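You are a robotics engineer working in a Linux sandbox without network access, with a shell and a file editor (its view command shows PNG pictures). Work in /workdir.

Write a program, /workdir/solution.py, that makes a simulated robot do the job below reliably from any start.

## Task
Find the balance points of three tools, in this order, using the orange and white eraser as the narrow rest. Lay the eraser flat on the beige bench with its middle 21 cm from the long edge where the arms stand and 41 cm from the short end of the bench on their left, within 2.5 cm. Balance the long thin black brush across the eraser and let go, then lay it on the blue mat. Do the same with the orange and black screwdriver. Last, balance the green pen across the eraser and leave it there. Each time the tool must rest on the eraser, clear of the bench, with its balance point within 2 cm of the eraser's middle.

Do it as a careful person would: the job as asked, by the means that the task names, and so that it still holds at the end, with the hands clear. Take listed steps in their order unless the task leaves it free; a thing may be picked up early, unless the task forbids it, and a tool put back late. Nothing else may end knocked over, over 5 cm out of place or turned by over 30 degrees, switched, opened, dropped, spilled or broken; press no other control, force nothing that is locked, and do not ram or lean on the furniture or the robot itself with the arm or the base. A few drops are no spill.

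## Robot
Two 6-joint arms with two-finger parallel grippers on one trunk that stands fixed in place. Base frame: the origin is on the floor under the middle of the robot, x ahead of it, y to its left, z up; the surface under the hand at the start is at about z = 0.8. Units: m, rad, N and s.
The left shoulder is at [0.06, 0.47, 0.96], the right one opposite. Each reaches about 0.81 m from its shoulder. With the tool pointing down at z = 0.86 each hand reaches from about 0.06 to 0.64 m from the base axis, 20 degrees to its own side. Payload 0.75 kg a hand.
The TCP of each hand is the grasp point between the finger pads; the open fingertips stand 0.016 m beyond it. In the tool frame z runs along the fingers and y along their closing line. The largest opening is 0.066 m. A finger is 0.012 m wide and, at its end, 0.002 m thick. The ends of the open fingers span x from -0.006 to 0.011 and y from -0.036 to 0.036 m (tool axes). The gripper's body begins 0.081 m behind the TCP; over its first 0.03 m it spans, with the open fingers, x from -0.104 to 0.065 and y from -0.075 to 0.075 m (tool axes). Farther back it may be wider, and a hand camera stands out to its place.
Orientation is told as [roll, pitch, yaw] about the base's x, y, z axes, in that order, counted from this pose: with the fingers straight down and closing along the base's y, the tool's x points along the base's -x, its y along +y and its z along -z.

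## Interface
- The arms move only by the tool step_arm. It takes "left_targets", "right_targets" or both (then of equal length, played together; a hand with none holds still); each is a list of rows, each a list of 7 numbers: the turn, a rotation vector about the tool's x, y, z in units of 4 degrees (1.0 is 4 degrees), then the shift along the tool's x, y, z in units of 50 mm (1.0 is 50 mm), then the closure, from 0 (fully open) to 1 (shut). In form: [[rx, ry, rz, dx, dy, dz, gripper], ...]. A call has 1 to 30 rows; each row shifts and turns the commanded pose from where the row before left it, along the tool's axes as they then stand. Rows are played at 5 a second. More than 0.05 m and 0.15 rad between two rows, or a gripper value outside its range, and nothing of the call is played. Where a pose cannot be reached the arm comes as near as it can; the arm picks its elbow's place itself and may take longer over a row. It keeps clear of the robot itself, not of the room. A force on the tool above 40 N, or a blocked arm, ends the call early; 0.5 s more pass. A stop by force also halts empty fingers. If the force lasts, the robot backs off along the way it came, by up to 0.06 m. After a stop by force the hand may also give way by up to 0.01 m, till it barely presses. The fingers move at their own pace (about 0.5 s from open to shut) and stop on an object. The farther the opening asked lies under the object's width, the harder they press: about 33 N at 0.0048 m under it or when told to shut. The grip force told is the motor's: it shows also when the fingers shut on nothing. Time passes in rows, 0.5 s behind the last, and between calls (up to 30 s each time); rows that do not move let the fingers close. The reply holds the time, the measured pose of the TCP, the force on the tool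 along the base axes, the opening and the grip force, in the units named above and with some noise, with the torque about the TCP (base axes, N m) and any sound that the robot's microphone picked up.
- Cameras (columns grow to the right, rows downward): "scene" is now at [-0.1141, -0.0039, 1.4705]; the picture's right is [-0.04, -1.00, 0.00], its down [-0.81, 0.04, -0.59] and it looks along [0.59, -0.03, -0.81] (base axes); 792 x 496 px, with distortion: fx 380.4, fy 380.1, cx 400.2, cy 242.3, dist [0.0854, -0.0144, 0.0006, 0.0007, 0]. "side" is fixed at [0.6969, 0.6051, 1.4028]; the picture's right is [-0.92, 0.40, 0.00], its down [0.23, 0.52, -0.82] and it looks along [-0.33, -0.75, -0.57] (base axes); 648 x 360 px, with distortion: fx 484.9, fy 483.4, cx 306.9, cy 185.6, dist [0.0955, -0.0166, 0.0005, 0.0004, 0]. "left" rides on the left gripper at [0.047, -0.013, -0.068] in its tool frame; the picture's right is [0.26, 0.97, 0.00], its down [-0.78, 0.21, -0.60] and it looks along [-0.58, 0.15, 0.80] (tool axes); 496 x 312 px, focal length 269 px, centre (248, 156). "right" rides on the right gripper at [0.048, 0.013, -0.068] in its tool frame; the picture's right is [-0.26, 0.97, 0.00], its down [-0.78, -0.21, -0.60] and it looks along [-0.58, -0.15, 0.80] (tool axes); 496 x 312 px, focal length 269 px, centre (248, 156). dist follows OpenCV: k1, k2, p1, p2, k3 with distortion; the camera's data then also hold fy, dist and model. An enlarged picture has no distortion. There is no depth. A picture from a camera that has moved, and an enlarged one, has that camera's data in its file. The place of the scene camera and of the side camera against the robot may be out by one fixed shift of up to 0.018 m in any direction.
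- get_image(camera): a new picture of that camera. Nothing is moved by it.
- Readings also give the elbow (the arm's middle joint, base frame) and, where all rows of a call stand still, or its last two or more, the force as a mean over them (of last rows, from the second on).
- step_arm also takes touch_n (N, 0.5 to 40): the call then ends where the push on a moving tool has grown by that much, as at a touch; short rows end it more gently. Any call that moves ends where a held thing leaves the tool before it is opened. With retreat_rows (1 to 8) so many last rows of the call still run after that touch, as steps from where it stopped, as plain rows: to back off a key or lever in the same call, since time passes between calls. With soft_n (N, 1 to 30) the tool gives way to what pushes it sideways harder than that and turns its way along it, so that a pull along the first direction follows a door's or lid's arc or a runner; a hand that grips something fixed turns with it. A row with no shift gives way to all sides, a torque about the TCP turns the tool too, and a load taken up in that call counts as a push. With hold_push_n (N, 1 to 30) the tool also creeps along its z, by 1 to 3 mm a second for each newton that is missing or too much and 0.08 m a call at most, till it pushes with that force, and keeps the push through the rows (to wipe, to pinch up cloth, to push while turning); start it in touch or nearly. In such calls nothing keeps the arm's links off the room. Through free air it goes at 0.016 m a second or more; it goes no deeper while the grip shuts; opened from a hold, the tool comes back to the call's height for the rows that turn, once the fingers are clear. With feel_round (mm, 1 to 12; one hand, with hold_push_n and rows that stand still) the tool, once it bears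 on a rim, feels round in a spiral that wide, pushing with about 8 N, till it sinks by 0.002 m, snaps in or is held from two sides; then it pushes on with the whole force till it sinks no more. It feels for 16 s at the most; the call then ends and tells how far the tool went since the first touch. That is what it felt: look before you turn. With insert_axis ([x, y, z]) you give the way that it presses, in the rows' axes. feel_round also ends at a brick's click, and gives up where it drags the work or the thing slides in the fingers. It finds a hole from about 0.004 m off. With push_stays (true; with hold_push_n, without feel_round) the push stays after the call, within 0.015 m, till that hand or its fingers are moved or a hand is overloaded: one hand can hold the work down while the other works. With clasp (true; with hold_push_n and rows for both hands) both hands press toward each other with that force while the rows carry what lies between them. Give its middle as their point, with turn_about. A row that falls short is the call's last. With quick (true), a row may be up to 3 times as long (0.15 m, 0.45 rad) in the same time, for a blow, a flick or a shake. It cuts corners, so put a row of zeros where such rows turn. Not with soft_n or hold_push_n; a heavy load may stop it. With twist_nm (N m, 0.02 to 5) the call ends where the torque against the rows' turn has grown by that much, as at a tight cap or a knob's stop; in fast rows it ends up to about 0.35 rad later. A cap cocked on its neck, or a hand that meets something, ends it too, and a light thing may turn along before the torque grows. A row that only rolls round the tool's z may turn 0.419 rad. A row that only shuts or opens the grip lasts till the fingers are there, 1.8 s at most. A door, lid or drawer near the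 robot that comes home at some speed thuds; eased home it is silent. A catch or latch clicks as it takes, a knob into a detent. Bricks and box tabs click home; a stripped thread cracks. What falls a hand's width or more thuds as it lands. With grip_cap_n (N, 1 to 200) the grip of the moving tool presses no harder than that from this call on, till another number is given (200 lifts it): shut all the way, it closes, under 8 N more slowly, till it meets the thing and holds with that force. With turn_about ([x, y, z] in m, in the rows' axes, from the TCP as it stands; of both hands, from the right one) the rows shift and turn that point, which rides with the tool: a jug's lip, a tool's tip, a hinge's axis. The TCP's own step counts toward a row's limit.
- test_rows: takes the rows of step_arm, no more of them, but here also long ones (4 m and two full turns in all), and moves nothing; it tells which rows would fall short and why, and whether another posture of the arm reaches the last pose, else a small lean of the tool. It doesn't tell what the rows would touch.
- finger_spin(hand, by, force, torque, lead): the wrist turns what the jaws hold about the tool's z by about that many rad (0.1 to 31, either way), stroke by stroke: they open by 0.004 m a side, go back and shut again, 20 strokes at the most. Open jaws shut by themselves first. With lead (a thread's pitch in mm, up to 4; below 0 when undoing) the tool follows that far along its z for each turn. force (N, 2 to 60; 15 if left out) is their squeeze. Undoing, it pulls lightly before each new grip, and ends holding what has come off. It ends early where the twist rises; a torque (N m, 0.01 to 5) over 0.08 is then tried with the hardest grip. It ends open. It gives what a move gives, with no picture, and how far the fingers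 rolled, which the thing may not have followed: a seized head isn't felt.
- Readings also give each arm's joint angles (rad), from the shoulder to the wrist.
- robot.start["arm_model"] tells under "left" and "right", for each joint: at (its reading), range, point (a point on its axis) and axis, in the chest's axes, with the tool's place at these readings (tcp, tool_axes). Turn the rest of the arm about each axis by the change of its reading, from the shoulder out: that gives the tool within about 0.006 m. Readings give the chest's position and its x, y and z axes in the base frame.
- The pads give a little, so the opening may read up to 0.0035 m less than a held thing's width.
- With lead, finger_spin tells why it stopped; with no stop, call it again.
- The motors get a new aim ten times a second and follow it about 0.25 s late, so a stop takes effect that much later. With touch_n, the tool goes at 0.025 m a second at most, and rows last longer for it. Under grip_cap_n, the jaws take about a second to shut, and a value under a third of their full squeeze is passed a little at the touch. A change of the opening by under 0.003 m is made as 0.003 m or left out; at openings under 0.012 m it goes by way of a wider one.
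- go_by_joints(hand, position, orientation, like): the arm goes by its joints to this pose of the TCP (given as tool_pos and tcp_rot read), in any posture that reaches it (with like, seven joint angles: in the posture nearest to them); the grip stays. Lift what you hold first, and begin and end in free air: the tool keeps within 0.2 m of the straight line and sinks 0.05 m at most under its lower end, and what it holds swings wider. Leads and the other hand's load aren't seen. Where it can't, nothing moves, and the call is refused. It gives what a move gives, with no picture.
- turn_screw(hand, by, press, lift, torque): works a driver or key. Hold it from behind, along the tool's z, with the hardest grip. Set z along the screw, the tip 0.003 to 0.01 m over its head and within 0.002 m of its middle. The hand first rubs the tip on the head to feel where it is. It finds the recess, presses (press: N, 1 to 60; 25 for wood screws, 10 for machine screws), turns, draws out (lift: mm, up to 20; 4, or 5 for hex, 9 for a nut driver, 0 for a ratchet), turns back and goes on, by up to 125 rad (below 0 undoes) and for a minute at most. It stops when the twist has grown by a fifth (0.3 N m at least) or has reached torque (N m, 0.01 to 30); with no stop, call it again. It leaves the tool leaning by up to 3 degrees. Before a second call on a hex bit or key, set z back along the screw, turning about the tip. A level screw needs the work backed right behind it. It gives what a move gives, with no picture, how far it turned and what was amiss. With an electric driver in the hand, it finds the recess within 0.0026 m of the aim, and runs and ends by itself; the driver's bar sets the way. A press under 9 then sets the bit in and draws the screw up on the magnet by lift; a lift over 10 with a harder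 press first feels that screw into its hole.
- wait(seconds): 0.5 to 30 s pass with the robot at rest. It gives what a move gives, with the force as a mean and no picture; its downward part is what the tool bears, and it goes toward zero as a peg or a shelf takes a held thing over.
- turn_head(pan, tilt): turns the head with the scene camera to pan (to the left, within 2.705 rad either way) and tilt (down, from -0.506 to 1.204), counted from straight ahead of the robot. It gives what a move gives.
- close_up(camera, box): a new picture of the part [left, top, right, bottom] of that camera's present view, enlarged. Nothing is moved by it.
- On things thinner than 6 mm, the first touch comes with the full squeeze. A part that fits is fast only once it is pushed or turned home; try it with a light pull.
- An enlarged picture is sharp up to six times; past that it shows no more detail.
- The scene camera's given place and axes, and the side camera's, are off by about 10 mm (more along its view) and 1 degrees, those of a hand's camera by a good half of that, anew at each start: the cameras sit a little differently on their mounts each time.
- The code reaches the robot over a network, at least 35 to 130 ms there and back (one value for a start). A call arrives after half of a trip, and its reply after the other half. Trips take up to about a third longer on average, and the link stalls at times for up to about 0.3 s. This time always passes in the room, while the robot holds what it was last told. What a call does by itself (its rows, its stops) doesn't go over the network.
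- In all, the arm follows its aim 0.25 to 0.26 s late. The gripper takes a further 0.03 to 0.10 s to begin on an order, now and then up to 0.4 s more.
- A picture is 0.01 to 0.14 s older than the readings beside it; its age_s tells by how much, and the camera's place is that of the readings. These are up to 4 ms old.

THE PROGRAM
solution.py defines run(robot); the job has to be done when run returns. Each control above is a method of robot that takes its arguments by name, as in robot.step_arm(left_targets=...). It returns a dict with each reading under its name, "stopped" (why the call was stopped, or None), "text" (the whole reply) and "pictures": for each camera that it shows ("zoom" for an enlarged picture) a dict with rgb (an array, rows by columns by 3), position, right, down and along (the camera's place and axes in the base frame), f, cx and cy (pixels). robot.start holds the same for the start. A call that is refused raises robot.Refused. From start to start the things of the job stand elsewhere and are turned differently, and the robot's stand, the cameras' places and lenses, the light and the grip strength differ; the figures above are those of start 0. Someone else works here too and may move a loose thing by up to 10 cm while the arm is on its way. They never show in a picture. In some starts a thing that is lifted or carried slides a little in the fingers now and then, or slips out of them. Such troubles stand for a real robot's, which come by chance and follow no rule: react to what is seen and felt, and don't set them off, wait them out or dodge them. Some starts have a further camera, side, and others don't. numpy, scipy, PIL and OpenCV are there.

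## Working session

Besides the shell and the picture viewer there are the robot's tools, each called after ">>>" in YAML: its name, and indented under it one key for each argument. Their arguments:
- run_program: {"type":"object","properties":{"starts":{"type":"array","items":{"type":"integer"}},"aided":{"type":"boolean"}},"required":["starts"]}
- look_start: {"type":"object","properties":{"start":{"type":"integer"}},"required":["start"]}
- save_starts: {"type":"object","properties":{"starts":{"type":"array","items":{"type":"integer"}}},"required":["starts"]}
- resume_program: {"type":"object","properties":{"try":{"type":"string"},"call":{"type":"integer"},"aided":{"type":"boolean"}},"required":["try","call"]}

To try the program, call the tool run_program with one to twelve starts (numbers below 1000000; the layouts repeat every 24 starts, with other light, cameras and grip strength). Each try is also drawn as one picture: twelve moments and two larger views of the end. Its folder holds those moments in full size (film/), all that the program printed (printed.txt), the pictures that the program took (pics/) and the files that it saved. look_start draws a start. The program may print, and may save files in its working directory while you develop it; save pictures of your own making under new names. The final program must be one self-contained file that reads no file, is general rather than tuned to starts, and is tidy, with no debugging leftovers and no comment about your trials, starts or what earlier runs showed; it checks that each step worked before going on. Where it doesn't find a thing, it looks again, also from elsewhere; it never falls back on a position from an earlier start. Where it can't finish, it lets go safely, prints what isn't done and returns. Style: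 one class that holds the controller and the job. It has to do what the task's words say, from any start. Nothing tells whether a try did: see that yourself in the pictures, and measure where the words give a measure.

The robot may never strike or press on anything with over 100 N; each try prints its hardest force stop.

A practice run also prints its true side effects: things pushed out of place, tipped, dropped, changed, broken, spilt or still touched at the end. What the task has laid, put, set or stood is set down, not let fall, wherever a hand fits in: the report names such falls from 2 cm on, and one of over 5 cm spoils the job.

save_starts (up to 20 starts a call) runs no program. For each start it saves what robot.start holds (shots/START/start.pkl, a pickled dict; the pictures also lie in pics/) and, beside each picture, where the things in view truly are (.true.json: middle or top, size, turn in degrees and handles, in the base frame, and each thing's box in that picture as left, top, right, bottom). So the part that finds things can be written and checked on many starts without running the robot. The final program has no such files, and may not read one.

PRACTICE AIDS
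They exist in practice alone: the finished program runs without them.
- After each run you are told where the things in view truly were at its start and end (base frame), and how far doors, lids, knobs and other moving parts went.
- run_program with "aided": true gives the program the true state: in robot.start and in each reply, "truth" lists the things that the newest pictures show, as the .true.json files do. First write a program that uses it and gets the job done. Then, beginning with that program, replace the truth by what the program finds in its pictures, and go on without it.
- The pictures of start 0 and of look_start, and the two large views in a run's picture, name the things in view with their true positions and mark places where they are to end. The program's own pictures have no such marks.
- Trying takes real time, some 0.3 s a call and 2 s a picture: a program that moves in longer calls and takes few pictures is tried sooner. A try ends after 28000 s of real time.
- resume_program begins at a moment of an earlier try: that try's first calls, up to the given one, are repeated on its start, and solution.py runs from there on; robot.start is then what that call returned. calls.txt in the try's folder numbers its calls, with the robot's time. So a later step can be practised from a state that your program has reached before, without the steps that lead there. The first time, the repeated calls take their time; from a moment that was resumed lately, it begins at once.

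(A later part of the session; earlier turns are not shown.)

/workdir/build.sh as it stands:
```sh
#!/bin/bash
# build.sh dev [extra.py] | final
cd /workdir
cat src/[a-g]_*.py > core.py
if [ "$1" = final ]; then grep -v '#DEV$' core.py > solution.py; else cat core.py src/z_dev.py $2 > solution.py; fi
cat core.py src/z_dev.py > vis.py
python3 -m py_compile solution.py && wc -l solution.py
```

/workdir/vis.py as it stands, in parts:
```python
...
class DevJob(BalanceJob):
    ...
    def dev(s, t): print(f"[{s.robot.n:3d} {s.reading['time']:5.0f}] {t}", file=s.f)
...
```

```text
   plan screwdriver->eraser cost 13.5 left at [-41.2   0.    8.3] way -1.0 tilt 40 open 60 goal [420. -60. 827.] h90 q [[1.67, 1.1, 0.64, -1.85], [0.68, -0.6, 0.8, 1.01]] (0.0s)
   plan screwdriver->bench cost 1.4 left at [-49.   0.   7.] way -1.0 tilt 0 open 60 goal [310.   70.  814.8] h90 q [[1.2, 0.0, 1.09, -0.75], [1.09, 0.0, 1.14, 0.51]] (0.0s)
   plan screwdriver->eraser cost 1.3 right at [-63.    0.    8.1] way 1.0 tilt 10 open 60 goal [420. -60. 827.] h90 q [[1.13, 0.1, 0.97, -0.57], [1.3, 0.16, 0.95, -0.94]] (0.0s)
   plan screwdriver->mat cost 14.7 right at [-79.8   0.    8.3] way 1.0 tilt 40 open 60 goal [ 729.2 -107.   817.3] h39 q [[1.64, 1.03, 0.71, -1.84], [0.8, 0.32, 0.54, -0.47]] (0.0s)
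   plan screwdriver->bench cost 15.1 right at [-61.   0.   7.] way 1.0 tilt 0 open 60 goal [ 535.  -170.   814.8] h90 q [[1.16, 0.0, 1.13, -0.8], [0.97, 0.0, 1.19, -1.1]] (0.0s)
      inset 0.008 0.08
   plan pen->eraser cost 1.1 right at [21.  0. 11.] way -1.0 tilt 0 open 38 goal [ 420.  -100.   817.2] h-90 q [[2.17, 0.0, 0.67, 0.72], [1.16, 0.0, 1.12, -0.8]] (0.0s)
9 yL 0.20999999999999996 mat [0.661, -0.164, 0.801] 89.0
   plan eraser->bench cost 0.6 right at [-3.   0.   9.9] way -1.0 tilt 0 open 50 goal [ 420.  -200.   806.1] h180 q [[1.59, 0.0, 0.9, 1.05], [1.44, 0.0, 0.97, 0.64]] (0.0s)
   plan brush->eraser cost 3.5 right at [33.5  0.  13.3] way -1.0 tilt 18 open 42 goal [ 420.  -192.   816.6] h-90 q [[0.86, -0.3, 1.07, 1.13], [1.66, 0.41, 0.77, -1.38]] (0.0s)
   plan brush->mat cost 5.0 right at [34.9  0.  13.4] way -1.0 tilt 25 open 42 goal [ 631.4 -143.5  806.9] h-136 q [[1.72, 0.61, 0.74, -1.59], [0.91, 0.18, 0.78, -0.41]] (0.1s)
      inset 0.014 0.07
   plan screwdriver->eraser none
   plan screwdriver->bench cost 1.4 left at [-47.    0.    8.1] way -1.0 tilt 10 open 60 goal [310.   30.  814.8] h90 q [[1.27, 0.16, 0.94, -0.91], [1.07, -0.1, 0.99, 0.55]] (0.0s)
   plan screwdriver->eraser cost 1.2 right at [-61.   0.   7.] way 1.0 tilt 0 open 60 goal [ 420. -160.  827.] h90 q [[1.15, 0.0, 1.11, -0.52], [1.5, -0.0, 0.98, -0.97]] (0.0s)
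   plan screwdriver->mat cost 3.6 right at [-64.5   0.    8.7] way 1.0 tilt 18 open 60 goal [ 660.5 -194.   817.3] h44 q [[1.66, 0.4, 0.79, -1.37], [0.9, 0.16, 0.94, -0.49]] (0.1s)
      inset 0.028 0.1
   plan pen->eraser cost 1.8 right at [23.   0.  12.1] way -1.0 tilt 10 open 38 goal [ 420.  -200.   817.2] h-90 q [[1.9, -0.04, 0.59, 0.17], [1.6, 0.2, 0.84, -1.17]] (0.0s)
10 yL 0.41 mat [0.614, 0.103, 0.801] -89.0
   plan eraser->bench cost 2.8 left at [16.5  0.  11.6] way -1.0 tilt 18 open 50 goal [420.    0.  806.1] h180 q [[1.52, 0.38, 0.77, -1.27], [0.87, 0.31, 1.07, -1.16]] (0.0s)
   plan brush->eraser cost 2.9 left at [32.   0.  12.7] way -1.0 tilt 10 open 42 goal [420.   -8.  816.6] h90 q [[2.12, 0.23, 0.56, -0.97], [0.86, -0.13, 1.13, 0.77]] (0.0s)
   plan brush->mat cost 3.8 left at [34.9  0.  13.4] way -1.0 tilt 25 open 42 goal [594.5  72.7 806.9] h136 q [[1.14, -0.42, 0.82, 1.03], [0.87, -0.09, 0.78, 0.21]] (0.1s)
      inset 0.024 0.08
   plan screwdriver->eraser cost 5.1 left at [-45.5   0.    8.7] way -1.0 tilt 18 open 60 goal [420.  40. 827.] h90 q [[1.68, 0.17, 0.56, -0.44], [0.85, -0.24, 1.03, 0.82]] (0.0s)
   plan screwdriver->mat cost 10.3 left at [-42.    0.    8.6] way -1.0 tilt 36 open 60 goal [603.3 142.8 817.3] h136 q [[1.16, -0.7, 0.71, 1.25], [0.77, -0.25, 0.63, 0.42]] (0.0s)
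   plan screwdriver->bench cost 6.6 right at [-64.5   0.    8.7] way 1.0 tilt 18 open 60 goal [335.  110.  814.8] h60 q [[1.01, 0.26, 0.97, -0.88], [1.08, -0.04, 0.81, 0.12]] (0.0s)
      inset 0.018 0.09
   plan pen->eraser cost 2.9 right at [23.   0.  12.1] way -1.0 tilt 10 open 38 goal [420.    0.  817.2] h-90 q [[2.05, -0.24, 0.61, 1.12], [0.85, 0.13, 1.13, -0.76]] (0.0s)
11 yL 0.30999999999999994 mat [0.621, -0.099, 0.801] 1.0
   plan pen->bench cost 0.3 right at [-3.  0. 11.] way -1.0 tilt 0 open 38 goal [ 385. -260.  805.] h180 q [[1.48, 0.0, 0.95, 0.71], [1.73, -0.0, 0.84, 0.57]] (0.1s)
   plan eraser->bench cost 0.4 right at [-3.   0.   9.9] way -1.0 tilt 0 open 50 goal [ 420.  -100.   806.1] h180 q [[1.6, -0.0, 0.89, 0.9], [1.07, -0.0, 1.14, 0.79]] (0.0s)
   plan brush->eraser cost 10.8 left at [36.1  0.  13.4] way -1.0 tilt 31 open 42 goal [ 420.  -108.   816.6] h90 q [[2.02, 0.89, 0.69, -2.03], [0.7, -0.43, 0.9, 0.89]] (0.0s)
   plan brush->bench cost 1.7 left at [ 7.   0.  12.7] way -1.0 tilt 10 open 42 goal [285.  -50.  804.4] h90 q [[1.86, 0.24, 0.7, -1.22], [1.0, -0.09, 1.01, 0.48]] (0.1s)
   plan brush->eraser cost 0.8 right at [-13.    0.   11.6] way 1.0 tilt 0 open 42 goal [ 420.  -108.   816.6] h90 q [[1.37, 0.0, 1.0, -0.51], [1.16, -0.0, 1.12, -0.8]] (0.0s)
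   plan brush->mat cost 4.6 right at [-19.1   0.   13.4] way 1.0 tilt 31 open 42 goal [580.5 -69.7 806.9] h31 q [[1.54, 0.73, 0.7, -1.51], [0.97, -0.13, 0.61, 0.22]] (0.1s)
      inset 0.021 0.07
   plan screwdriver->eraser cost 13.0 left at [-41.2   0.    8.3] way -1.0 tilt 40 open 60 goal [420. -60. 827.] h90 q [[1.49, 0.99, 0.71, -1.76], [0.68, -0.6, 0.8, 1.0]] (0.0s)
   plan screwdriver->bench cost 1.4 left at [-49.   0.   7.] way -1.0 tilt 0 open 60 goal [310.   70.  814.8] h90 q [[1.0, 0.0, 1.18, -0.8], [1.09, 0.0, 1.14, 0.51]] (0.0s)
   plan screwdriver->eraser cost 1.3 right at [-63.    0.    8.1] way 1.0 tilt 10 open 60 goal [420. -60. 827.] h90 q [[1.13, 0.1, 0.97, -0.57], [1.3, 0.16, 0.95, -0.94]] (0.0s)
   plan screwdriver->mat cost 2.5 right at [-64.5   0.    8.7] way 1.0 tilt 18 open 60 goal [ 611.4 -119.2  817.3] h31 q [[1.4, 0.33, 0.83, -1.11], [1.01, -0.01, 0.85, 0.04]] (0.0s)
      inset 0.029 0.08
   plan pen->eraser cost 1.0 right at [21.  0. 11.] way -1.0 tilt 0 open 38 goal [ 420.  -100.   817.2] h-90 q [[1.81, -0.0, 0.8, 0.6], [1.16, -0.0, 1.12, -0.8]] (0.0s)
real	0m15.994s
user	0m15.901s
sys	0m0.224s
```

```bash
cd /workdir && ls src && ./build.sh dev x_notes.py && tail -3 solution.py
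```

```text
a_head.py
b_geom.py
c_est.py
d_see.py
e_move.py
f_plan.py
g_job.py
z_dev.py
1360 solution.py
        for h in HANDS: J.dev(f"{h} joints {J.state[J.blocks[h, 'joints']] * 57.3} mount {J.state[J.blocks[h, 'mount']] * UU}")
        J.dev(f"cpu {time.process_time():.0f}")
DevJob.NOTES=True
```

>>> run_program:
  starts: [0,3,7]
  aided: true

```text
start 0: the program ran to its end; ended at 653 s after 626 calls; force stops 0; side effects: none; picture: runs/007_start0/film.png
truly, at the start (base frame, m): eraser middle [0.277, -0.063, 0.806], turned 180.0 degrees; test bench top [0.61, -0.55, 0.8], turned 180.0 degrees; flux brush middle [0.401, -0.018, 0.804], turned 180.0 degrees; rework mat top [0.662, -0.111, 0.802], turned 80.0 degrees; cross screwdriver middle [0.321, 0.198, 0.815], turned 180.0 degrees; pen middle [0.441, -0.23, 0.805], turned 180.0 degrees; rework mat middle [0.662, -0.111, 0.801], turned 80.0 degrees
truly, at the end (base frame, m): eraser middle [0.42, -0.102, 0.806], turned 179.0 degrees; test bench top [0.61, -0.55, 0.8], turned 180.0 degrees; flux brush middle [0.636, -0.085, 0.807], turned -145.0 degrees; rework mat top [0.662, -0.111, 0.802], turned 80.0 degrees; cross screwdriver middle [0.662, -0.135, 0.818], turned 35.0 degrees; pen middle [0.421, -0.099, 0.817], turned -91.0 degrees; small board tray middle [0.612, -0.475, 0.832], turned 180.0 degrees; near tester start button middle [0.502, -0.882, 0.931], slid to -0.0 (shut 0.0, open 0.004)
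truly, parts that move: near tester start button slides from 0 (shut) to 4 (open) mm: -0 at the start, -0 to -0 on the way, -0 at the end; tray clamp air switch turns from 0 (shut) to 90 (open) degrees: 0 at the start, 0 to 0 on the way, 0 at the end; main switch turns from 0 (shut) to 90 (open) degrees: 90 at the start, 90 to 90 on the way, 90 at the end
The brush tipped; trying a point nearer its low end.
BAL brush False under 0.8 pitch 7.1 eraser at [ 25.5 -24.3] true [ 28. -24.] tilt 7 [0.8, 0.828]
The brush balances +0 mm from its middle toward its tip.
BAL brush True under 12.3 pitch 0.3 eraser at [0.3 0.9] true [1. 1.] tilt 0 [0.812, 0.821]
Setback: the screwdriver isn't where it was.
The screwdriver tipped; trying a point nearer its low end.
BAL screwdriver False under -0.6 pitch -9.8 eraser at [-39.4   2.3] true [-42.   1.] tilt 6 [0.797, 0.849]
The screwdriver tipped; trying a point nearer its low end.
BAL screwdriver False under -0.3 pitch -9.9 eraser at [-33.    4.3] true [-35.    1.6] tilt 6 [0.797, 0.849]
The screwdriver tipped; trying a point nearer its low end.
BAL screwdriver False under -0.3 pitch -10.9 eraser at [-22.9   2.4] true [-26.    0.5] tilt 7 [0.797, 0.852]
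The screwdriver balances -16 mm from its middle toward its tip.
BAL screwdriver True under 9.1 pitch -0.3 eraser at [-16.9   4.1] true [-16.   4.] tilt 4 [0.806, 0.849]
The pen balances +0 mm from its middle toward its tip.
BAL pen True under 12.7 pitch -0.2 eraser at [ 2.5 -2.7] true [ 3.  -0.9] tilt 0 [0.812, 0.822]
Done: the brush and the screwdriver lie on the mat, and the pen is balanced.

start 3: the program ran to its end; ended at 538 s after 529 calls; force stops 0; side effects: none; picture: runs/007_start3/film.png
truly, at the start (base frame, m): eraser middle [0.368, -0.057, 0.806], turned 180.0 degrees; test bench top [0.61, -0.55, 0.8], turned 180.0 degrees; flux brush middle [0.306, 0.007, 0.804], turned 180.0 degrees; rework mat top [0.584, -0.167, 0.802], turned -87.0 degrees; cross screwdriver middle [0.442, 0.086, 0.815], turned 180.0 degrees; pen middle [0.396, -0.323, 0.805], turned 180.0 degrees; rework mat middle [0.584, -0.167, 0.801], turned -87.0 degrees
truly, at the end (base frame, m): eraser middle [0.425, -0.099, 0.806], turned 180.0 degrees; test bench top [0.61, -0.55, 0.8], turned 180.0 degrees; flux brush middle [0.608, -0.204, 0.807], turned -118.0 degrees; rework mat top [0.584, -0.167, 0.802], turned -87.0 degrees; cross screwdriver middle [0.564, -0.154, 0.818], turned 62.0 degrees; pen middle [0.423, -0.099, 0.816], turned -90.0 degrees; small board tray middle [0.612, -0.475, 0.832], turned 180.0 degrees; near tester start button middle [0.502, -0.882, 0.931], slid to -0.0 (shut 0.0, open 0.004)
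truly, parts that move: tray clamp air switch turns from 0 (shut) to 90 (open) degrees: 0 at the start, 0 to 0 on the way, 0 at the end; main switch turns from 0 (shut) to 90 (open) degrees: 90 at the start, 90 to 90 on the way, 90 at the end; near tester start button slides from 0 (shut) to 4 (open) mm: -0 at the start, -0 to -0 on the way, -0 at the end
The brush balances +8 mm from its middle toward its tip.
BAL brush True under 12.6 pitch -0.2 eraser at [-6.5 -0.8] true [-7.  -1.1] tilt 0 [0.812, 0.821]
The screwdriver tipped; trying a point nearer its low end.
BAL screwdriver False under -0.0 pitch -9.9 eraser at [-40.8   5.6] true [-43.   4.] tilt 6 [0.797, 0.849]
The screwdriver tipped; trying a point nearer its low end.
BAL screwdriver False under -0.2 pitch -10.0 eraser at [-30.6   1.4] true [-34.  -1.] tilt 6 [0.797, 0.849]
The screwdriver tipped; trying a point nearer its low end.
BAL screwdriver False under 1.6 pitch -12.8 eraser at [-22.9  -2.1] true [-27.    1.5] tilt 7 [0.797, 0.852]
The screwdriver balances -16 mm from its middle toward its tip.
BAL screwdriver True under 9.2 pitch -0.6 eraser at [-17.9   8.3] true [-17.9   9.5] tilt 22 [0.801, 0.854]
The pen balances +0 mm from its middle toward its tip.
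BAL pen True under 12.9 pitch -0.0 eraser at [-0.2  0.7] true [0. 2.] tilt 36 [0.808, 0.824]
Done: the brush and the screwdriver lie on the mat, and the pen is balanced.

start 7: the program ran to its end; ended at 641 s after 633 calls; force stops 0; side effects: none; picture: runs/007_start7/film.png
truly, at the start (base frame, m): eraser middle [0.251, 0.009, 0.806], turned 180.0 degrees; test bench top [0.61, -0.55, 0.8], turned 180.0 degrees; flux brush middle [0.279, -0.043, 0.804], turned 180.0 degrees; rework mat top [0.624, -0.127, 0.802], turned 113.0 degrees; cross screwdriver middle [0.523, 0.19, 0.815], turned 180.0 degrees; pen middle [0.299, -0.336, 0.805], turned 180.0 degrees; rework mat middle [0.624, -0.127, 0.801], turned 113.0 degrees; small board tray middle [0.612, -0.475, 0.832], turned 180.0 degrees
truly, at the end (base frame, m): eraser middle [0.418, -0.102, 0.806], turned 180.0 degrees; test bench top [0.61, -0.55, 0.8], turned 180.0 degrees; flux brush middle [0.66, -0.208, 0.807], turned -142.0 degrees; rework mat top [0.624, -0.127, 0.802], turned 113.0 degrees; cross screwdriver middle [0.6, -0.101, 0.818], turned 68.0 degrees; pen middle [0.418, -0.1, 0.817], turned -90.0 degrees; small board tray middle [0.612, -0.475, 0.832], turned 180.0 degrees
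truly, parts that move: tray clamp air switch turns from 0 (shut) to 90 (open) degrees: 0 at the start, 0 to 0 on the way, 0 at the end; main switch turns from 0 (shut) to 90 (open) degrees: 90 at the start, 90 to 90 on the way, 90 at the end; spray bottle trigger turns from 0 (shut) to 20 (open) degrees: -0 at the start, -0 to -0 on the way, -0 at the end
Setback: the eraser isn't where it was.
Setback: the eraser isn't where it was.
The brush tipped; trying a point nearer its low end.
BAL brush False under 0.8 pitch 6.7 eraser at [27.8 23.8] true [29. 24.] tilt 7 [0.8, 0.828]
The brush balances +0 mm from its middle toward its tip.
BAL brush True under 11.4 pitch 0.2 eraser at [-1.7  2.2] true [-1.  3.] tilt 0 [0.812, 0.821]
The screwdriver tipped; trying a point nearer its low end.
BAL screwdriver False under -0.8 pitch -9.7 eraser at [-39.8   4.6] true [-43.   2.] tilt 6 [0.797, 0.849]
The screwdriver tipped; trying a point nearer its low end.
BAL screwdriver False under -0.5 pitch -9.8 eraser at [-31.2   1.7] true [-34.   -0.4] tilt 6 [0.797, 0.849]
The screwdriver tipped; trying a point nearer its low end.
BAL screwdriver False under -1.8 pitch -11.1 eraser at [-26.6   6.9] true [-29.5   9.5] tilt 23 [0.791, 0.856]
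The screwdriver balances -16 mm from its middle toward its tip.
BAL screwdriver True under 6.9 pitch 0.7 eraser at [-14.7   1.2] true [-13.2   3.3] tilt 23 [0.798, 0.857]
The pen balances +0 mm from its middle toward its tip.
BAL pen True under 12.2 pitch -0.2 eraser at [ 2.7 -1.4] true [2. 0.] tilt 0 [0.812, 0.822]
Done: the brush and the screwdriver lie on the mat, and the pen is balanced.
```

```bash
cd /workdir; ls runs/007_start0 | head -20; f=$(find runs/007_start0 -name dev.txt); grep -v '      fit\|locate' $f | awk '/plan eraser/{p=1} p' | sed -n 1,92p | cut -c1-250
```

```text
calls.txt
dev.txt
film
film.png
ov
ov_000_left.jpg
ov_000_right.jpg
ov_006_scene.jpg
ov_007_scene.jpg
ov_008_scene.jpg
ov_009_scene.jpg
ov_010_scene.jpg
ov_011_scene.jpg
ov_012_scene.jpg
ov_013_scene.jpg
ov_015_right.jpg
ov_017_right.jpg
ov_020_right.jpg
ov_024_right.jpg
ov_037_right.jpg
[ 13    10] plan eraser->bench cost 0.6 right at [13.   0.   9.9] way -1.0 tilt 0 open 50 goal [420.4 -88.4 806.2] h-180 q [[1.33, -0.0, 1.02, 1.13], [1.08, -0.0, 1.13, 0.83]] (0.0s)
[ 14    19]     move right by [ -45.2  505.2 -131.8] err [3.  0.7 8.1] [-0.7 -1.  -0.1] tips 111.6 F[-5.4, -17.7, -3.4] lag [ -2.4 -10.2   7.1  -9.5  -0.   -0.4] w65.9
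[ 15    19]    search eraser 0.77 [ 0.   0.  -0.  -0.  -0.  -0.1]
[ 15    19]   look right eraser [285.5 -64.8 805.9] h179.6 p0.2 ERR [ 8.5 -1.8 -0.1] h-0.4 tilt 0 [0.8, 0.812]
[ 15    19] plan eraser->bench cost 0.5 right at [-3.   0.   9.9] way -1.0 tilt 0 open 50 goal [ 426.9 -106.2  806.2] h180 q [[1.36, -0.0, 1.01, 1.07], [1.07, -0.0, 1.14, 0.78]] (0.0s)
[ 16    20]     move right by [ 16.3 -26.1  -7.9] err [-2.5  3.3  4.7] [-0.7 -0.6  0. ] tips 108.2 F[7.6, 18.1, -1.5] lag [12.7 31.6 -4.8 -9.2 -6.4 10.7] w65.9
[ 17    20]    search eraser 0.83 [ 0.  0. -0.  0.  0.  0.]
[ 17    20]   look right eraser [284.6 -64.9 805.8] h179.5 p0.2 ERR [ 7.6 -1.9 -0.2] h-0.5 tilt 0 [0.8, 0.812]
[ 18    22]     move right by [ 52.2  -3.8 -54.6] err [-0.9  4.  10.2] [-1.  -0.6 -0. ] tips 64.3 F[-9.5, -14.4, 1.5] lag [  9.2 -12.3   3.7  -7.5  10.4   9.7] w65.9
[ 20    24]    search eraser 0.87 [ 0.  0. -0.  0.  0.  0.]
[ 20    24]   look right eraser [284.7 -65.  805.8] h179.6 p0.3 ERR [ 7.7 -2.  -0.2] h-0.4 tilt 0 [0.8, 0.812]
[ 21    26]     move right by [ -0.   -4.9 -46.5] err [4.6 1.7 9. ] [-1.4 -0.4  0.4] tips 28.2 F[0.7, 3.1, 6.8] lag [  0.1 -13.4  -4.3  -0.5   0.9   2. ] w49.9
[ 22    27]     move right by [-4.6 -1.7 -9. ] err [2.2 1.4 7.3] [-0.5 -0.8  0.1] tips 26.9 F[-0.2, -2.2, 3.8] lag [-1.5 -9.6 -7.6 -5.8  0.9  3.9] w49.9
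[ 23    28]     move right by [-2.2 -1.4 -7.3] err [ 0.   0.5 -0.3] [-0.1 -0.1  0.1] tips 19.6 F[-1.2, -3.0, 3.4] lag [-0.2 -9.  -7.9 -7.7  1.5  7.7] w49.9
[ 24    28]    search eraser 0.88 [0. 0. 0. 0. 0. 0.]
[ 24    28]   look right eraser [284.7 -65.  805.8] h179.5 p0.2 ERR [ 7.7 -2.  -0.2] h-0.5 tilt 0 [0.8, 0.812]
[ 25    30]     move right by [  0.2  -0.1 -14.8] err [1.6 4.9 9. ] [-1.1 -0.4  0.1] tips 13.1 F[1.3, 3.4, 5.9] lag [  0.8  -9.3 -11.8  -4.4   7.1   6.2] w49.9
[ 26    31]     move right by [-1.6 -4.9 -9. ] err [3.2 4.  7.7] [-1.  -0.8 -0.3] tips 11.8 F[-2.5, -3.9, 3.5] lag [ 0.7 -8.  -9.  -4.8  2.9  3.7] w49.9
[ 27    32]     move right by [-3.2 -4.  -7.7] err [2.3 3.3 7.6] [-0.7 -0.6 -0.2] tips 11.9 F[-1.5, -2.7, 3.1] lag [  1.4  -7.2 -10.4  -7.5   4.3   1.3] w49.9
[ 28    33]     move right by [-2.3 -3.3 -7.6] err [2.2 3.4 7.5] [-0.8 -0.6  0.2] tips 11.8 F[2.9, 4.2, 5.0] lag [ 1.9 -7.3 -9.6 -6.5  6.9  7.3] w49.9
[ 29    34]     move right by [-2.2 -3.4 -7.5] err [2.3 4.3 7.6] [-1.  -0.7  0.2] tips 11.8 F[-3.8, -6.8, 2.8] lag [ 2.8 -7.5 -9.8 -7.3  4.9  8. ] w49.9
[ 30    36]     move right by [-2.3 -4.3 -8.6] err [1.2 3.5 7.3] [-1.1 -0.4  0.1] tips 10.4 F[3.3, 4.3, 4.8] lag [  3.1 -10.1  -3.8  -4.1   1.3   2.8] w49.9
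[ 31    37]     move right by [-1.2 -3.5 -7.3] err [1.6 1.5 6.8] [-0.7 -0.6 -0.1] tips 10.1 F[-0.9, 0.6, 2.9] lag [  3.4 -10.8  -2.5  -5.   -2.9   4.4] w49.9
[ 32    38]     move right by [-1.6 -1.5 -6.8] err [ 0.2 -0.9 -0.3] [ 0.3 -0.  -0. ] tips 3.3 F[-1.6, -4.0, 3.5] lag [ 3.3 -9.9 -3.2 -8.2  1.2  5.5] w49.9
[ 33    39]     move right by [-0.2  0.9 -2.5] err [-0.5 -0.2  0.6] [0.1 0.3 0. ] tips 1.4 F[0.6, 3.5, 9.5] lag [ 2.8 -9.5 -6.1 -5.1 11.   3.7] w50.3
[ 34    40]     move right by [ 0.5  0.2 -2.5] err [-0.2  0.1  2.5] [ 0.2 -0.1  0.3] tips 1.5 F[-1.4, -1.1, 13.6] lag [  4.6 -13.5  -8.8  -1.1  19.1  11.1] w50.7
[ 35    41]     move right by [ 0.2 -0.1 -2.5] err [0.  0.3 2.7] [ 0.  -0.1  0.3] tips 1.7 F[-2.1, -0.6, 21.1] lag [  6.1 -17.9 -11.5  -6.1  25.6  19.7] w51.5
[ 37    42]  pre-grip right w49.9 g0.4 tips 1.6 F[2.5, 2.3, -3.8] eraser [284.7 -65.  805.8] h179.5 p0.2 ERR [ 7.7 -2.  -0.2] h-0.5 tilt 0 [0.8, 0.812] TRUE [0.277, -0.063, 0.806] 180.0 eraser [0.277, -0.063, 0.806] 180.0
[ 39    44]  gripped right w21.1 g17.7 tips 1.6 F[1.1, 1.7, -0.6] eraser [284.8 -64.8 805.8] h179.1 p0.2 ERR [ 7.8 -1.8 -0.2] h-0.9 tilt 0 [0.8, 0.812] inhand [ 3.   0.  11.9] [ 0.  -0.3] TRUE [0.277, -0.063, 0.806] 180.0 eraser [0.277, -0.063, 0.806
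[ 40    46]     move right by [ 0.  0. 16.] err [1.6 3.4 5.9] [-0.7 -0.5  0.1] tips 23.4 F[-0.3, -0.7, -10.3] lag [ 2.9 34.3  3.3 -7.   0.2 10.2] w21.1
[ 41    46]    search eraser 0.57 [0. 0. 0. 0. 0. 0.]
[ 41    46]   look right eraser [286.9 -61.7 827.6] h179.3 p-0.7 ERR [ 7.9 -1.7 -0.4] h-0.7 tilt 1 [0.822, 0.834] inhand [ 2.7 -0.3 12. ] [-0.1  0.1]
[ 42    46]   look scene eraser [286.9 -61.6 827.7] h179.2 p-0.6 ERR [ 7.9 -1.6 -0.3] h-0.8 tilt 1 [0.822, 0.834] inhand [ 2.7 -0.3 11.9] [-0.1  0.1]
[ 43    47]     move right by [ 0.1  0.1 -3.6] err [0.4 5.1 8.2] [-1.2 -0.4 -0.6] tips 28.0 F[-9.6, -14.4, 0.1] lag [ 6.  -8.9  4.7 -2.9 -4.4  0.9] w21.1
[ 44    50]     move right by [139.5 -49.7  -8.2] err [0.3 5.6 8.4] [-1.1 -0.6 -0.1] tips 28.1 F[-16.7, -15.3, -0.4] lag [ 6.7 -6.6  2.4  4.  -0.   2.1] w21.1
[ 45    50]   look right eraser [ 426.  -100.   829.4] h179.8 p-0.6 ERR [ 7.  -1.  -2.6] h-0.2 tilt 1 [0.826, 0.839] inhand [ 3.  -0.3 11.7] [-0.  0.]
[ 46    50]   look scene eraser [ 426.5 -102.1  832.9] h-180.0 p0.1 ERR [ 7.5 -3.1  0.9] h0.0 tilt 1 [0.826, 0.839] inhand [ 3.  -0.3 11.5] [ 0.  -0.2]
[ 47    52]     move right by [  0.3  -4.8 -22.7] err [3.1 2.9 9. ] [-1.  -0.5  0.1] tips 14.4 F[2.9, 4.0, 5.4] lag [  3.5  -6.9 -12.7   9.9   9.   -4.3] w21.1
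[ 48    53]     move right by [-3.1 -2.9 -9. ] err [3.9 2.2 8.2] [-0.7 -1.   0.2] tips 13.6 F[-1.2, -1.9, 2.5] lag [ 1.  -7.7 -8.7 -0.4  3.3  1. ] w21.1
[ 49    54]     move right by [-3.9 -2.2 -8.2] err [2.9 3.1 8.5] [-0.9 -0.8  0.3] tips 13.9 F[-4.5, -4.0, 2.5] lag [ 1.3 -8.3 -8.5 -1.4  2.4  6. ] w21.1
[ 50    55]     move right by [-2.9 -3.1 -8.5] err [1.9 3.1 6.5] [-0.8 -0.4  0.1] tips 12.0 F[-9.0, -9.4, 3.6] lag [  1.2  -3.8 -10.    3.6   4.6   2. ] w21.1
[ 51    56]     move right by [-1.9 -3.1 -6.5] err [1.5 1.8 2.5] [-0.3 -0.3 -0. ] tips 8.1 F[3.0, 1.7, 4.7] lag [  1.6  -4.  -18.8   4.    7.1   1.5] w21.1
[ 52    57]     move right by [-1.5 -1.8 -2.5] err [-1.2 -1.2 -1.1] [ 0.2  0.2 -0.1] tips 4.6 F[4.7, 3.7, 3.2] lag [  1.5  -4.7 -13.5   4.    7.4   0.3] w21.1
[ 53    58]     move right by [ 1.2  1.2 -2.5] err [1.5 1.5 3.4] [-0.4 -0.4 -0.1] tips 5.4 F[-15.1, -13.4, 2.5] lag [ 1.5 -9.   5.3  4.2  6.4 -0.9] w21.1
[ 54    59]     move right by [-1.5 -1.5 -2.5] err [ 0.1 -1.  -1.1] [ 0.5  0.1 -0. ] tips 1.9 F[-11.0, -10.7, 1.8] lag [ 1.9 -4.7 -5.3 -0.8  4.2  1.4] w21.1
[ 55    60]     move right by [-0.1  1.  -2.5] err [0.5 0.5 2.3] [ 0.1 -0.1 -0.2] tips 1.7 F[-3.4, -2.6, 7.1] lag [  2.6  -5.4 -12.4  -4.9  12.6  -0.8] w21.1
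[ 56    61]     move right by [-0.5 -0.5 -2.5] err [1.  0.8 2.3] [-0.4 -0.2 -0.1] tips 1.5 F[9.8, 9.5, 12.8] lag [  1.3  -8.8 -14.4  -1.9  11.6  -5.4] w21.1
[ 58    62]  set right w21.1 g17.6 tips 2.8 F[-6.0, -7.0, -6.3] eraser [ 428.5 -104.5  807.5] h179.8 p-0.4 ERR [ 7.5 -3.5  0.5] h-0.2 tilt 1 [0.801, 0.814] inhand [ 3.  -0.3 11.5] [ 0.  -0.2] TRUE [0.421, -0.101, 0.807] -180.0 eraser [0.421, -0.101, 
[ 60    64]  loosed right w26.9 g0.1 tips 2.8 F[6.1, 6.0, -3.6] eraser [ 428.5 -104.5  806.1] h179.8 p0.0 ERR [ 7.5 -2.5  0.1] h0.8 tilt 0 [0.8, 0.812] TRUE [0.421, -0.102, 0.806] 179.0 eraser [0.421, -0.102, 0.806] 179.0
[ 62    65]  opened right w49.9 g0.1 tips 2.7 F[-6.5, -5.6, -5.9] eraser [ 428.5 -104.5  806.1] h179.8 p0.0 ERR [ 7.5 -2.5  0.1] h0.8 tilt 0 [0.8, 0.812] TRUE [0.421, -0.102, 0.806] 179.0 eraser [0.421, -0.102, 0.806] 179.0
[ 63    67]     move right by [ 0.  0. 40.] err [2.7 2.  6.8] [-0.5 -0.6 -0.3] tips 49.1 F[-1.4, -0.8, -9.2] lag [ 1.3 40.6 -0.   0.2  2.7 -0.3] w49.9
[ 64    68]     move right by [-2.7 -2.  54.3] err [1.  0.9 9.9] [-0.8 -0.8 -0.1] tips 113.2 F[-1.6, -0.3, -10.0] lag [ 1.2 30.7  7.3  0.3  0.8 -4.8] w49.9
[ 65    70]     move right by [-51.   -0.6  -9.9] err [0.7 1.1 6.8] [-1.  -0.8  0.1] tips 109.9 F[13.3, 14.4, -2.6] lag [-1.7 27.6  2.   0.3 -3.9 -0.4] w49.9
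[ 68    72]    search eraser 0.89 [0. 0. 0. 0. 0. 0.]
[ 68    72]   look right eraser [ 429.8 -104.8  806. ] h179.1 p0.1 ERR [ 8.8 -2.8 -0. ] h0.1 tilt 0 [0.8, 0.812]
[ 69    72]   look scene eraser [ 429.7 -104.8  805.9] h179.1 p0.1 ERR [ 8.7 -2.8 -0.1] h0.1 tilt 0 [0.8, 0.812]
[ 69    72] plan brush->eraser cost 1.4 right at [32.   0.  12.7] way -1.0 tilt 10 open 42 goal [429.8 -96.8 816.6] h-91 q [[0.99, -0.16, 1.07, 1.08], [1.29, 0.16, 0.95, -0.95]] (0.0s)
[ 70    74]     move right by [-55.6  82.   -6.9] err [3.3 2.5 6. ] [-0.7 -0.6  0. ] tips 108.4 F[-10.1, -19.8, -2.8] lag [-4.7  0.8 -0.8  0.  -4.4 -7.1] w65.9
[ 71    74]   look right brush [409.4 -20.1 804.6] h179.6 p0.3 ERR [ 8.4 -2.1  0.6] h-0.4 tilt 0 [0.8, 0.809]
[ 72    76]     move right by [ 47.1  -3.3 -54.6] err [2.5 1.2 8.9] [-0.7 -0.8  0.1] tips 63.7 F[-12.9, -18.8, -0.8] lag [ 0.9 -9.3  7.8 -4.8  4.2  2. ] w65.9
[ 74    78]    search brush 0.62 [-0.  -0.   0.   0.  -0.   3.1]
[ 74    78]   look right brush [409.7 -20.1 804.5] h179.6 p0.3 ERR [ 8.7 -2.1  0.5] h-0.4 tilt 0 [0.8, 0.809]
[ 75    80]     move right by [ -2.7  -1.8 -46.7] err [2.5 3.4 9.9] [-0.9 -0.5  0.4] tips 26.5 F[2.2, 4.7, 5.4] lag [ -0.2  -6.3 -15.6  -2.4  10.5  -1. ] w42.1
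[ 76    81]     move right by [-2.5 -3.4 -9.9] err [2.6 3.1 6.9] [-0.9 -0.6  0.3] tips 23.5 F[2.5, 5.0, 5.1] lag [-1.2 -4.4 -8.1 -2.8 -0.3  2.1] w42.1
[ 77    82]     move right by [-2.6 -3.1 -6.9] err [ 0.2 -0.4  0.3] [ 0.1  0.1 -0.2] tips 17.4 F[-3.1, -4.2, 2.9] lag [ -2.4  -3.9 -10.5  -1.    0.8  -3.3] w42.1
[ 78    82]    search brush 0.66 [ 0.  0. -0.  0.  0.  0.]
[ 78    82]   look right brush [409.6 -20.2 804.6] h179.6 p0.3 ERR [ 8.6 -2.2  0.6] h-0.4 tilt 0 [0.8, 0.809]
[ 79    84]     move right by [ -0.7   0.2 -11.9] err [2.3 2.8 9.3] [-0.8 -0.6  0.2] tips 14.3 F[2.3, 3.5, 5.4] lag [-2.5 -8.4 -9.2 -3.1  6.9 -1.1] w42.1
[ 80    85]     move right by [-2.3 -2.8 -9.3] err [2.3 3.4 7.6] [-0.8 -0.8  0.3] tips 12.6 F[-4.8, -7.7, 2.8] lag [-1.5 -5.1 -9.2 -7.4  4.2  5.2] w42.1
[ 81    86]     move right by [-2.3 -3.4 -7.6] err [0.8 2.6 5.6] [-0.5 -0.2 -0.2] tips 10.8 F[-9.6, -13.2, 1.7] lag [ -0.8  -1.2 -10.7  -1.4   9.2  -3.5] w42.1
[ 82    87]     move right by [-0.8 -2.6 -5.6] err [1.3 1.8 1.6] [-0.4 -0.4 -0.2] tips 6.9 F[-3.3, -5.6, 3.7] lag [ -0.5  -1.4 -15.5  -0.7   5.6  -7. ] w42.1
[ 83    88]     move right by [-1.3 -1.8 -1.6] err [-1.4 -1.8 -0.6] [0.6 0.3 0.2] tips 4.6 F[1.9, 4.4, 5.0] lag [  0.2  -0.8 -15.1  -2.4   7.2  -2.5] w42.1
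[ 84    89]     move right by [ 1.4  1.8 -0.4] err [-0.7 -0.3  0.5] [ 0.2  0.1 -0.1] tips 4.8 F[-2.0, -1.1, 4.1] lag [  1.2  -1.3 -16.2  -2.4  12.8   1.4] w42.1
[ 85    90]     move right by [ 0.7  0.3 -2.5] err [0.2 1.2 1.2] [-0.3 -0.2 -0.1] tips 3.6 F[-1.3, -0.5, 5.3] lag [  2.   -2.7 -17.6  -2.7  10.5  -1.1] w42.1
[ 86    91]     move right by [-0.2 -1.2 -2.5] err [0.3 0.6 1. ] [-0.1 -0.  -0.1] tips 2.1 F[-10.4, -15.7, 3.2] lag [  1.8  -3.4 -19.7  -1.8  10.7  -4.2] w42.1
[ 87    92]     move right by [-0.3 -0.6 -2.5] err [0.3 0.6 2.5] [-0.2 -0.   0. ] tips 2.1 F[-0.2, 0.8, 6.7] lag [  1.4  -6.9 -21.9   0.1  13.2  -5.5] w42.1
[ 88    93]     move right by [-0.3 -0.6 -2.5] err [0.5 0.8 2.5] [-0.2 -0.2  0. ] tips 2.0 F[5.2, 9.1, 13.3] lag [  1.5 -10.6 -23.5   0.6  13.6  -5.7] w42.5
[ 90    94]  pre-grip right w42.1 g0.0 tips 4.9 F[-4.5, -8.8, -4.9] brush [409.6 -20.2 804.6] h179.6 p0.3 ERR [ 8.6 -2.2  0.6] h-0.4 tilt 0 [0.8, 0.809] TRUE [0.401, -0.018, 0.804] 180.0 eraser [0.421, -0.102, 0.806] 179.0
[ 92    97]  gripped right w13.3 g19.3 tips 5.1 F[3.4, 4.7, -0.3] brush [409.6 -17.2 804.7] h179.6 p0.3 ERR [ 8.6 -0.2 -0.3] h0.6 tilt 0 [0.8, 0.809] inhand [-26.9   0.   22.6] [ -0.  -10.2] TRUE [0.401, -0.017, 0.805] 179.0 eraser [0.421, -0.102, 0.
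[ 93    98]     move right by [ 0.  0. 16.] err [3.4 4.1 6.4] [-0.5 -0.5 -0.2] tips 27.3 F[-0.7, -0.6, -9.3] lag [  0.5  50.7 -13.3  -2.4   7.6  -3.8] w13.3
[ 94    98]    search brush 0.38 [0. 0. 0. 0. 0. 0.]
[ 94    98]   look right brush [413.5 -13.6 827.6] h179.0 p-0.8 ERR [ 8.5 -1.6  0.6] h0.0 tilt 1 [0.822, 0.833] inhand [-27.2  -0.5  22.4] [ 0.7 -9.7]
[ 95    98]   look scene brush [413.7 -13.7 827.8] h179.0 p-0.8 ERR [ 8.7 -1.7  0.8] h0.0 tilt 1 [0.822, 0.833] inhand [-27.2  -0.5  22.4] [ 0.7 -9.8]
[ 96   100]     move right by [0.2 0.3 3.2] err [1.1 3.7 8.2] [-0.7 -0.5  0.2] tips 39.0 F[-14.7, -21.0, -1.3] lag [ 3.  -1.5 -4.2 -3.4  5.7  5.1] w13.3
[ 97   105]     move right by [  44.9 -118.1   -8.2] err [2.4 3.2 7.4] [ 0.4 -0.8  0. ] tips 38.2 F[12.9, 12.6, -5.2] lag [  1.7  36.4 -15.    1.9   3.4   1.3] w13.3
[ 98   105]    search brush 0.36 [ 0. -0.  0.  0.  0.  0.]
[ 98   105]    search eraser 0.32 [ 0.   0.  -0.  -0.  -0.  -0.1]
[ 98   105]   look right brush [433.4 -94.5 837.7] h-90.5 p-0.6 ERR [ 9.4 -2.5 -1.3] h0.5 tilt 1 [0.833, 0.844] inhand [-27.1  -0.6  22.5] [ 0.7 -9.9]
[ 98   105]   look right eraser [ 429.9 -104.3  806. ] h179.0 p0.1 ERR [ 8.9 -2.3  0. ] h-0.0 tilt 0 [0.8, 0.812]
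[ 99   105]    search eraser 0.64 [ 0.  0. -0.  0.  0.  0.]
[ 99   105]   look scene brush [433.4 -94.1 838.1] h-90.7 p-0.9 ERR [ 9.4 -2.1 -0.9] h0.3 tilt 1 [0.833, 0.844] inhand [-27.4  -0.6  22.4] [ 0.7 -9.6]
[ 99   105]   look scene eraser [ 429.6 -104.3  806.1] h178.9 p0.1 ERR [ 8.6 -2.3  0.1] h-0.1 tilt 0 [0.8, 0.812]
```

View /workdir/runs/007_start0/film.png

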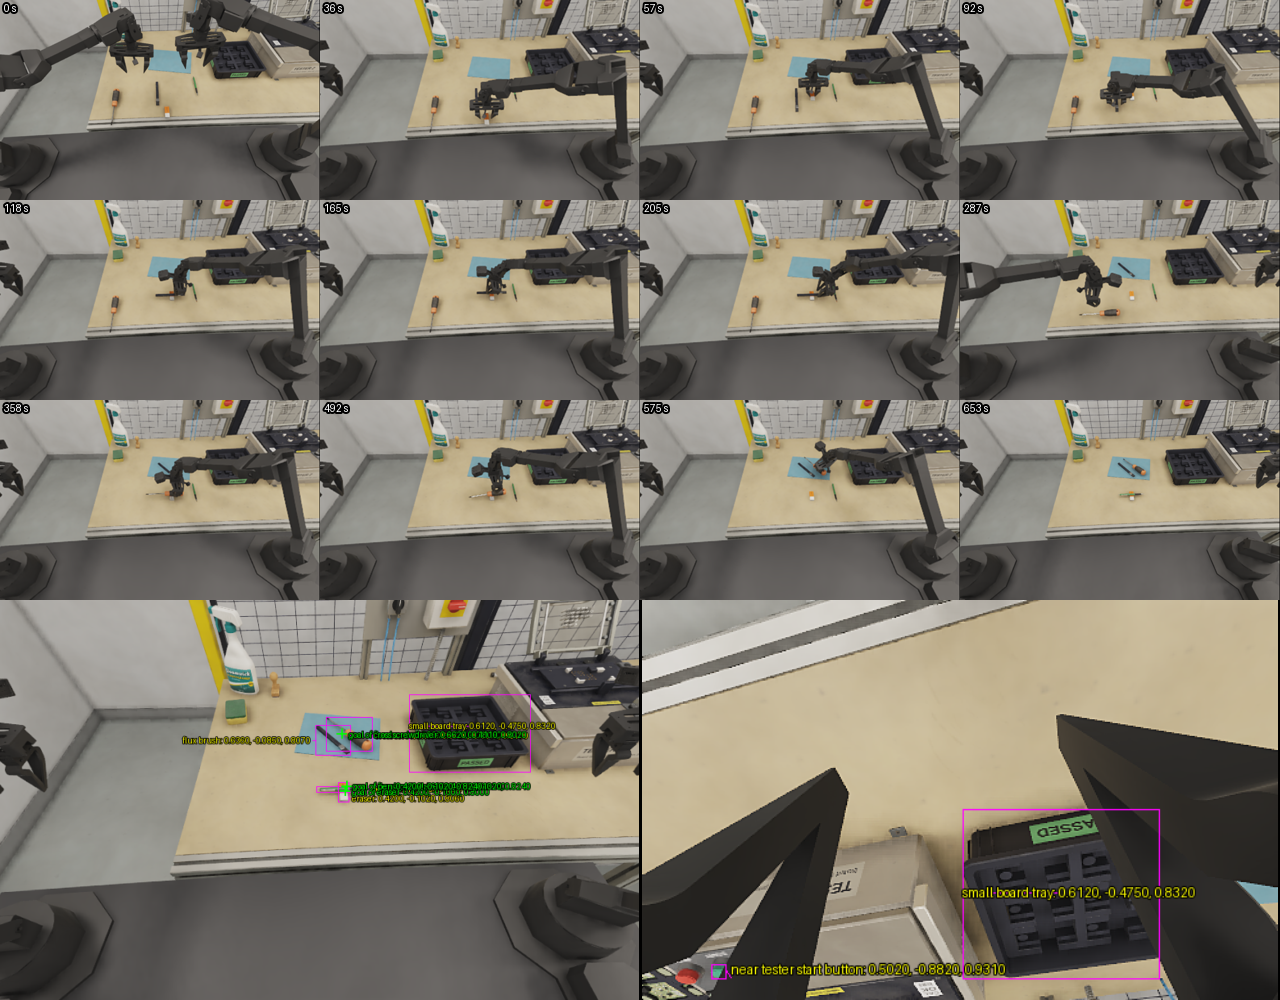

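```bash
cd /workdir && cat > lg.sh <<'E'
#!/bin/bash
# lg.sh run from to [exclude-regex]
awk -v a=$2 -v b=$3 '{n=substr($0,2,4)+0} n>=a && n<=b' runs/$1/dev.txt | grep -v "${4:-      fit\|locate\|search}" | sed 's/  */ /g; s/ lag \[[^]]*\]//' | cut -c1-${W:-230}
E
chmod +x lg.sh; ./lg.sh 007_start0 100 126; echo; grep -n 'BAL brush' runs/007_start[37]/dev.txt
```

```text
[100 107] move right by [ -3.6 -1.8 -15. ] err [3.9 2.4 7.9] [ 1. -0.7 0. ] tips 30.7 F[2.5, 1.5, 6.3] w13.3
[101 108] move right by [-3.9 -2.4 -7.9] err [3.2 2.8 6.9] [ 0.8 -0.8 -0.1] tips 29.7 F[-1.3, -0.9, 3.8] w13.3
[102 109] move right by [-3.2 -2.8 -6.9] err [2.1 1.8 6.5] [ 0.4 -0.4 -0.2] tips 29.3 F[-3.0, -2.3, 2.8] w13.3
[103 110] move right by [-2.1 -1.8 -6.5] err [0.5 1. 2.1] [ 0.2 -0.2 -0.2] tips 25.0 F[2.9, 2.3, 5.6] w13.3
[104 111] move right by [-0.5 -1. -2.1] err [-0.7 -0.1 -0.2] [ 0.1 -0.1 -0.1] tips 22.7 F[-2.6, -3.1, 2.1] w13.3
[105 111] look right brush [429.1 -96.6 822.3] h-91.0 p0.3 ERR [ 9.1 -2.6 0.3] h0.0 tilt 1 [0.817, 0.827] inhand [-27.1 -0.6 22.5] [ 0.6 -10. ]
[105 111] look right MISSED eraser [ 429.6 -104.3 806.1] h178.9 p0.1 ERR [ 8.6 -2.3 0.1] h-0.1 tilt 0 [0.8, 0.812]
[106 111] look scene brush [428.9 -96.2 822. ] h-91.0 p0.1 ERR [ 8.9 -2.2 -0. ] h-0.0 tilt 1 [0.817, 0.827] inhand [-27.2 -0.6 22.6] [ 0.6 -9.9]
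[106 111] look scene eraser [ 429.6 -104.2 806. ] h178.9 p0.2 ERR [ 8.6 -2.2 0. ] h-0.1 tilt 0 [0.8, 0.812]
[107 113] move right by [ 0.8 0. -2.5] err [-2.3 -0.1 -2.4] [-0.6 0.4 -0.1] tips 17.5 F[-8.6, -5.2, 3.9] w13.3
[108 114] move right by [2.3 0.1 2.4] err [ 3. -0. 4.8] [ 0.7 -0.8 0. ] tips 24.6 F[15.0, 14.2, -3.9] w13.3
[109 115] move right by [-3. 0. -4.8] err [4. 0.5 6.7] [ 0.9 -0.5 0. ] tips 26.6 F[-14.0, -12.1, -1.1] w13.3
[110 116] move right by [-4. -0.5 -6.7] err [1.3 0.8 3.5] [ 0.2 -0.1 -0.1] tips 23.5 F[2.5, 0.8, 5.2] w13.3
[111 117] move right by [-1.3 -0.8 -3.5] err [-0.4 0.9 0.8] [-0. -0.2 -0.1] tips 20.8 F[2.7, 2.1, 5.9] w13.3
[112 117] over right w13.3 g19.1 tips 20.8 F[2.7, 2.1, 5.9] brush [429.3 -95.1 820.5] h-91.0 p-0.2 ERR [ 9.3 -2.1 -0.5] h0.0 tilt 0 [0.816, 0.825] inhand [-27.2 -0.6 22.6] [ 0.6 -9.9] TRUE [0.42, -0.093, 0.821] -91.0 eraser [0.421
[113 118] move right by [ 0.4 -0.9 -3.8] err [-0.5 1.2 -0.9] [-0.3 -0.1 -0.1] tips 16.1 F[-0.2, -0.9, 5.4] w13.3
[115 119] set right w13.3 g19.1 tips 17.3 F[-4.8, -4.2, -5.2] brush [429.9 -94.2 817. ] h-91.0 p-0.2 ERR [ 8.9 -2.2 -1. ] h0.0 tilt 0 [0.813, 0.822] inhand [-27.2 -0.6 22.6] [ 0.6 -9.9] TRUE [0.421, -0.092, 0.818] -91.0 eraser [0.
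[117 120] loosed right w19.1 g0.1 tips 17.3 F[-0.8, -1.4, -4.6] brush [429.9 -94.2 814.4] h-91.0 p0.0 ERR [10.9 -3.2 -1.6] h-1.0 tilt 5 [0.804, 0.828] TRUE [0.419, -0.091, 0.816] -90.0 eraser [0.421, -0.103, 0.806] 179.0
[119 122] opened right w42.1 g0.1 tips 17.3 F[0.0, -1.5, -5.3] brush [429.9 -94.2 814.4] h-91.0 p0.0 ERR [ 5.9 -11.2 -0.6] h-1.0 tilt 8 [0.8, 0.83] TRUE [0.424, -0.083, 0.815] -90.0 eraser [0.421, -0.103, 0.806] 179.0
[120 124] move right by [ 0. 0. 40.] err [2.3 1.6 6.8] [ 0.8 -0.6 -0.1] tips 63.9 F[-1.0, -1.5, -9.1] w42.1
[121 125] move right by [-2.3 -1.6 38.7] err [0.3 1. 8.8] [ 0.8 -0.9 -0. ] tips 111.3 F[-0.8, -0.1, -9.2] w42.1
[122 126] move right by [ -0.6 -51. -8.8] err [0.3 1.2 6.5] [ 0.9 -0.9 -0.2] tips 109.0 F[17.0, 12.6, -0.3] w42.1
[125 131] look right brush [452.4 -77.2 813.9] h-89.9 p7.2 ERR [ 7.4 -2.2 -0.1] h0.1 tilt 7 [0.8, 0.828]
[125 131] look right eraser [ 428. -104.5 806.1] h179.7 p0.2 ERR [ 7. -1.5 0.1] h0.7 tilt 0 [0.8, 0.812]
[126 131] look scene brush [453.2 -77.3 814.6] h-90.0 p7.1 ERR [ 8.2 -2.3 0.6] h-0.0 tilt 7 [0.8, 0.828]
[126 131] look scene eraser [ 428.8 -104.1 806.1] h179.3 p0.2 ERR [ 7.8 -1.1 0.1] h0.3 tilt 0 [0.8, 0.812]
[126 131] BAL brush False under 0.8 pitch 7.1 eraser at [ 25.5 -24.3] true [ 28. -24.] tilt 7 [0.8, 0.828]
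[126 131] plan brush->eraser cost 3.3 right at [-22.1 0. 13.4] way -1.0 tilt 25 open 42 goal [ 428.8 -104.1 816.6] h-91 q [[0.99, 0.28, 0.99, -0.97], [1.31, 0.48, 0.78, -1.17]] (0.0s)

runs/007_start3/dev.txt:323:[125   130] BAL brush True under 12.6 pitch -0.2 eraser at [-6.5 -0.8] true [-7.  -1.1] tilt 0 [0.812, 0.821]
runs/007_start7/dev.txt:375:[137   145] BAL brush False under 0.8 pitch 6.7 eraser at [27.8 23.8] true [29. 24.] tilt 7 [0.8, 0.828]
runs/007_start7/dev.txt:505:[195   199] BAL brush True under 11.4 pitch 0.2 eraser at [-1.7  2.2] true [-1.  3.] tilt 0 [0.812, 0.821]
```

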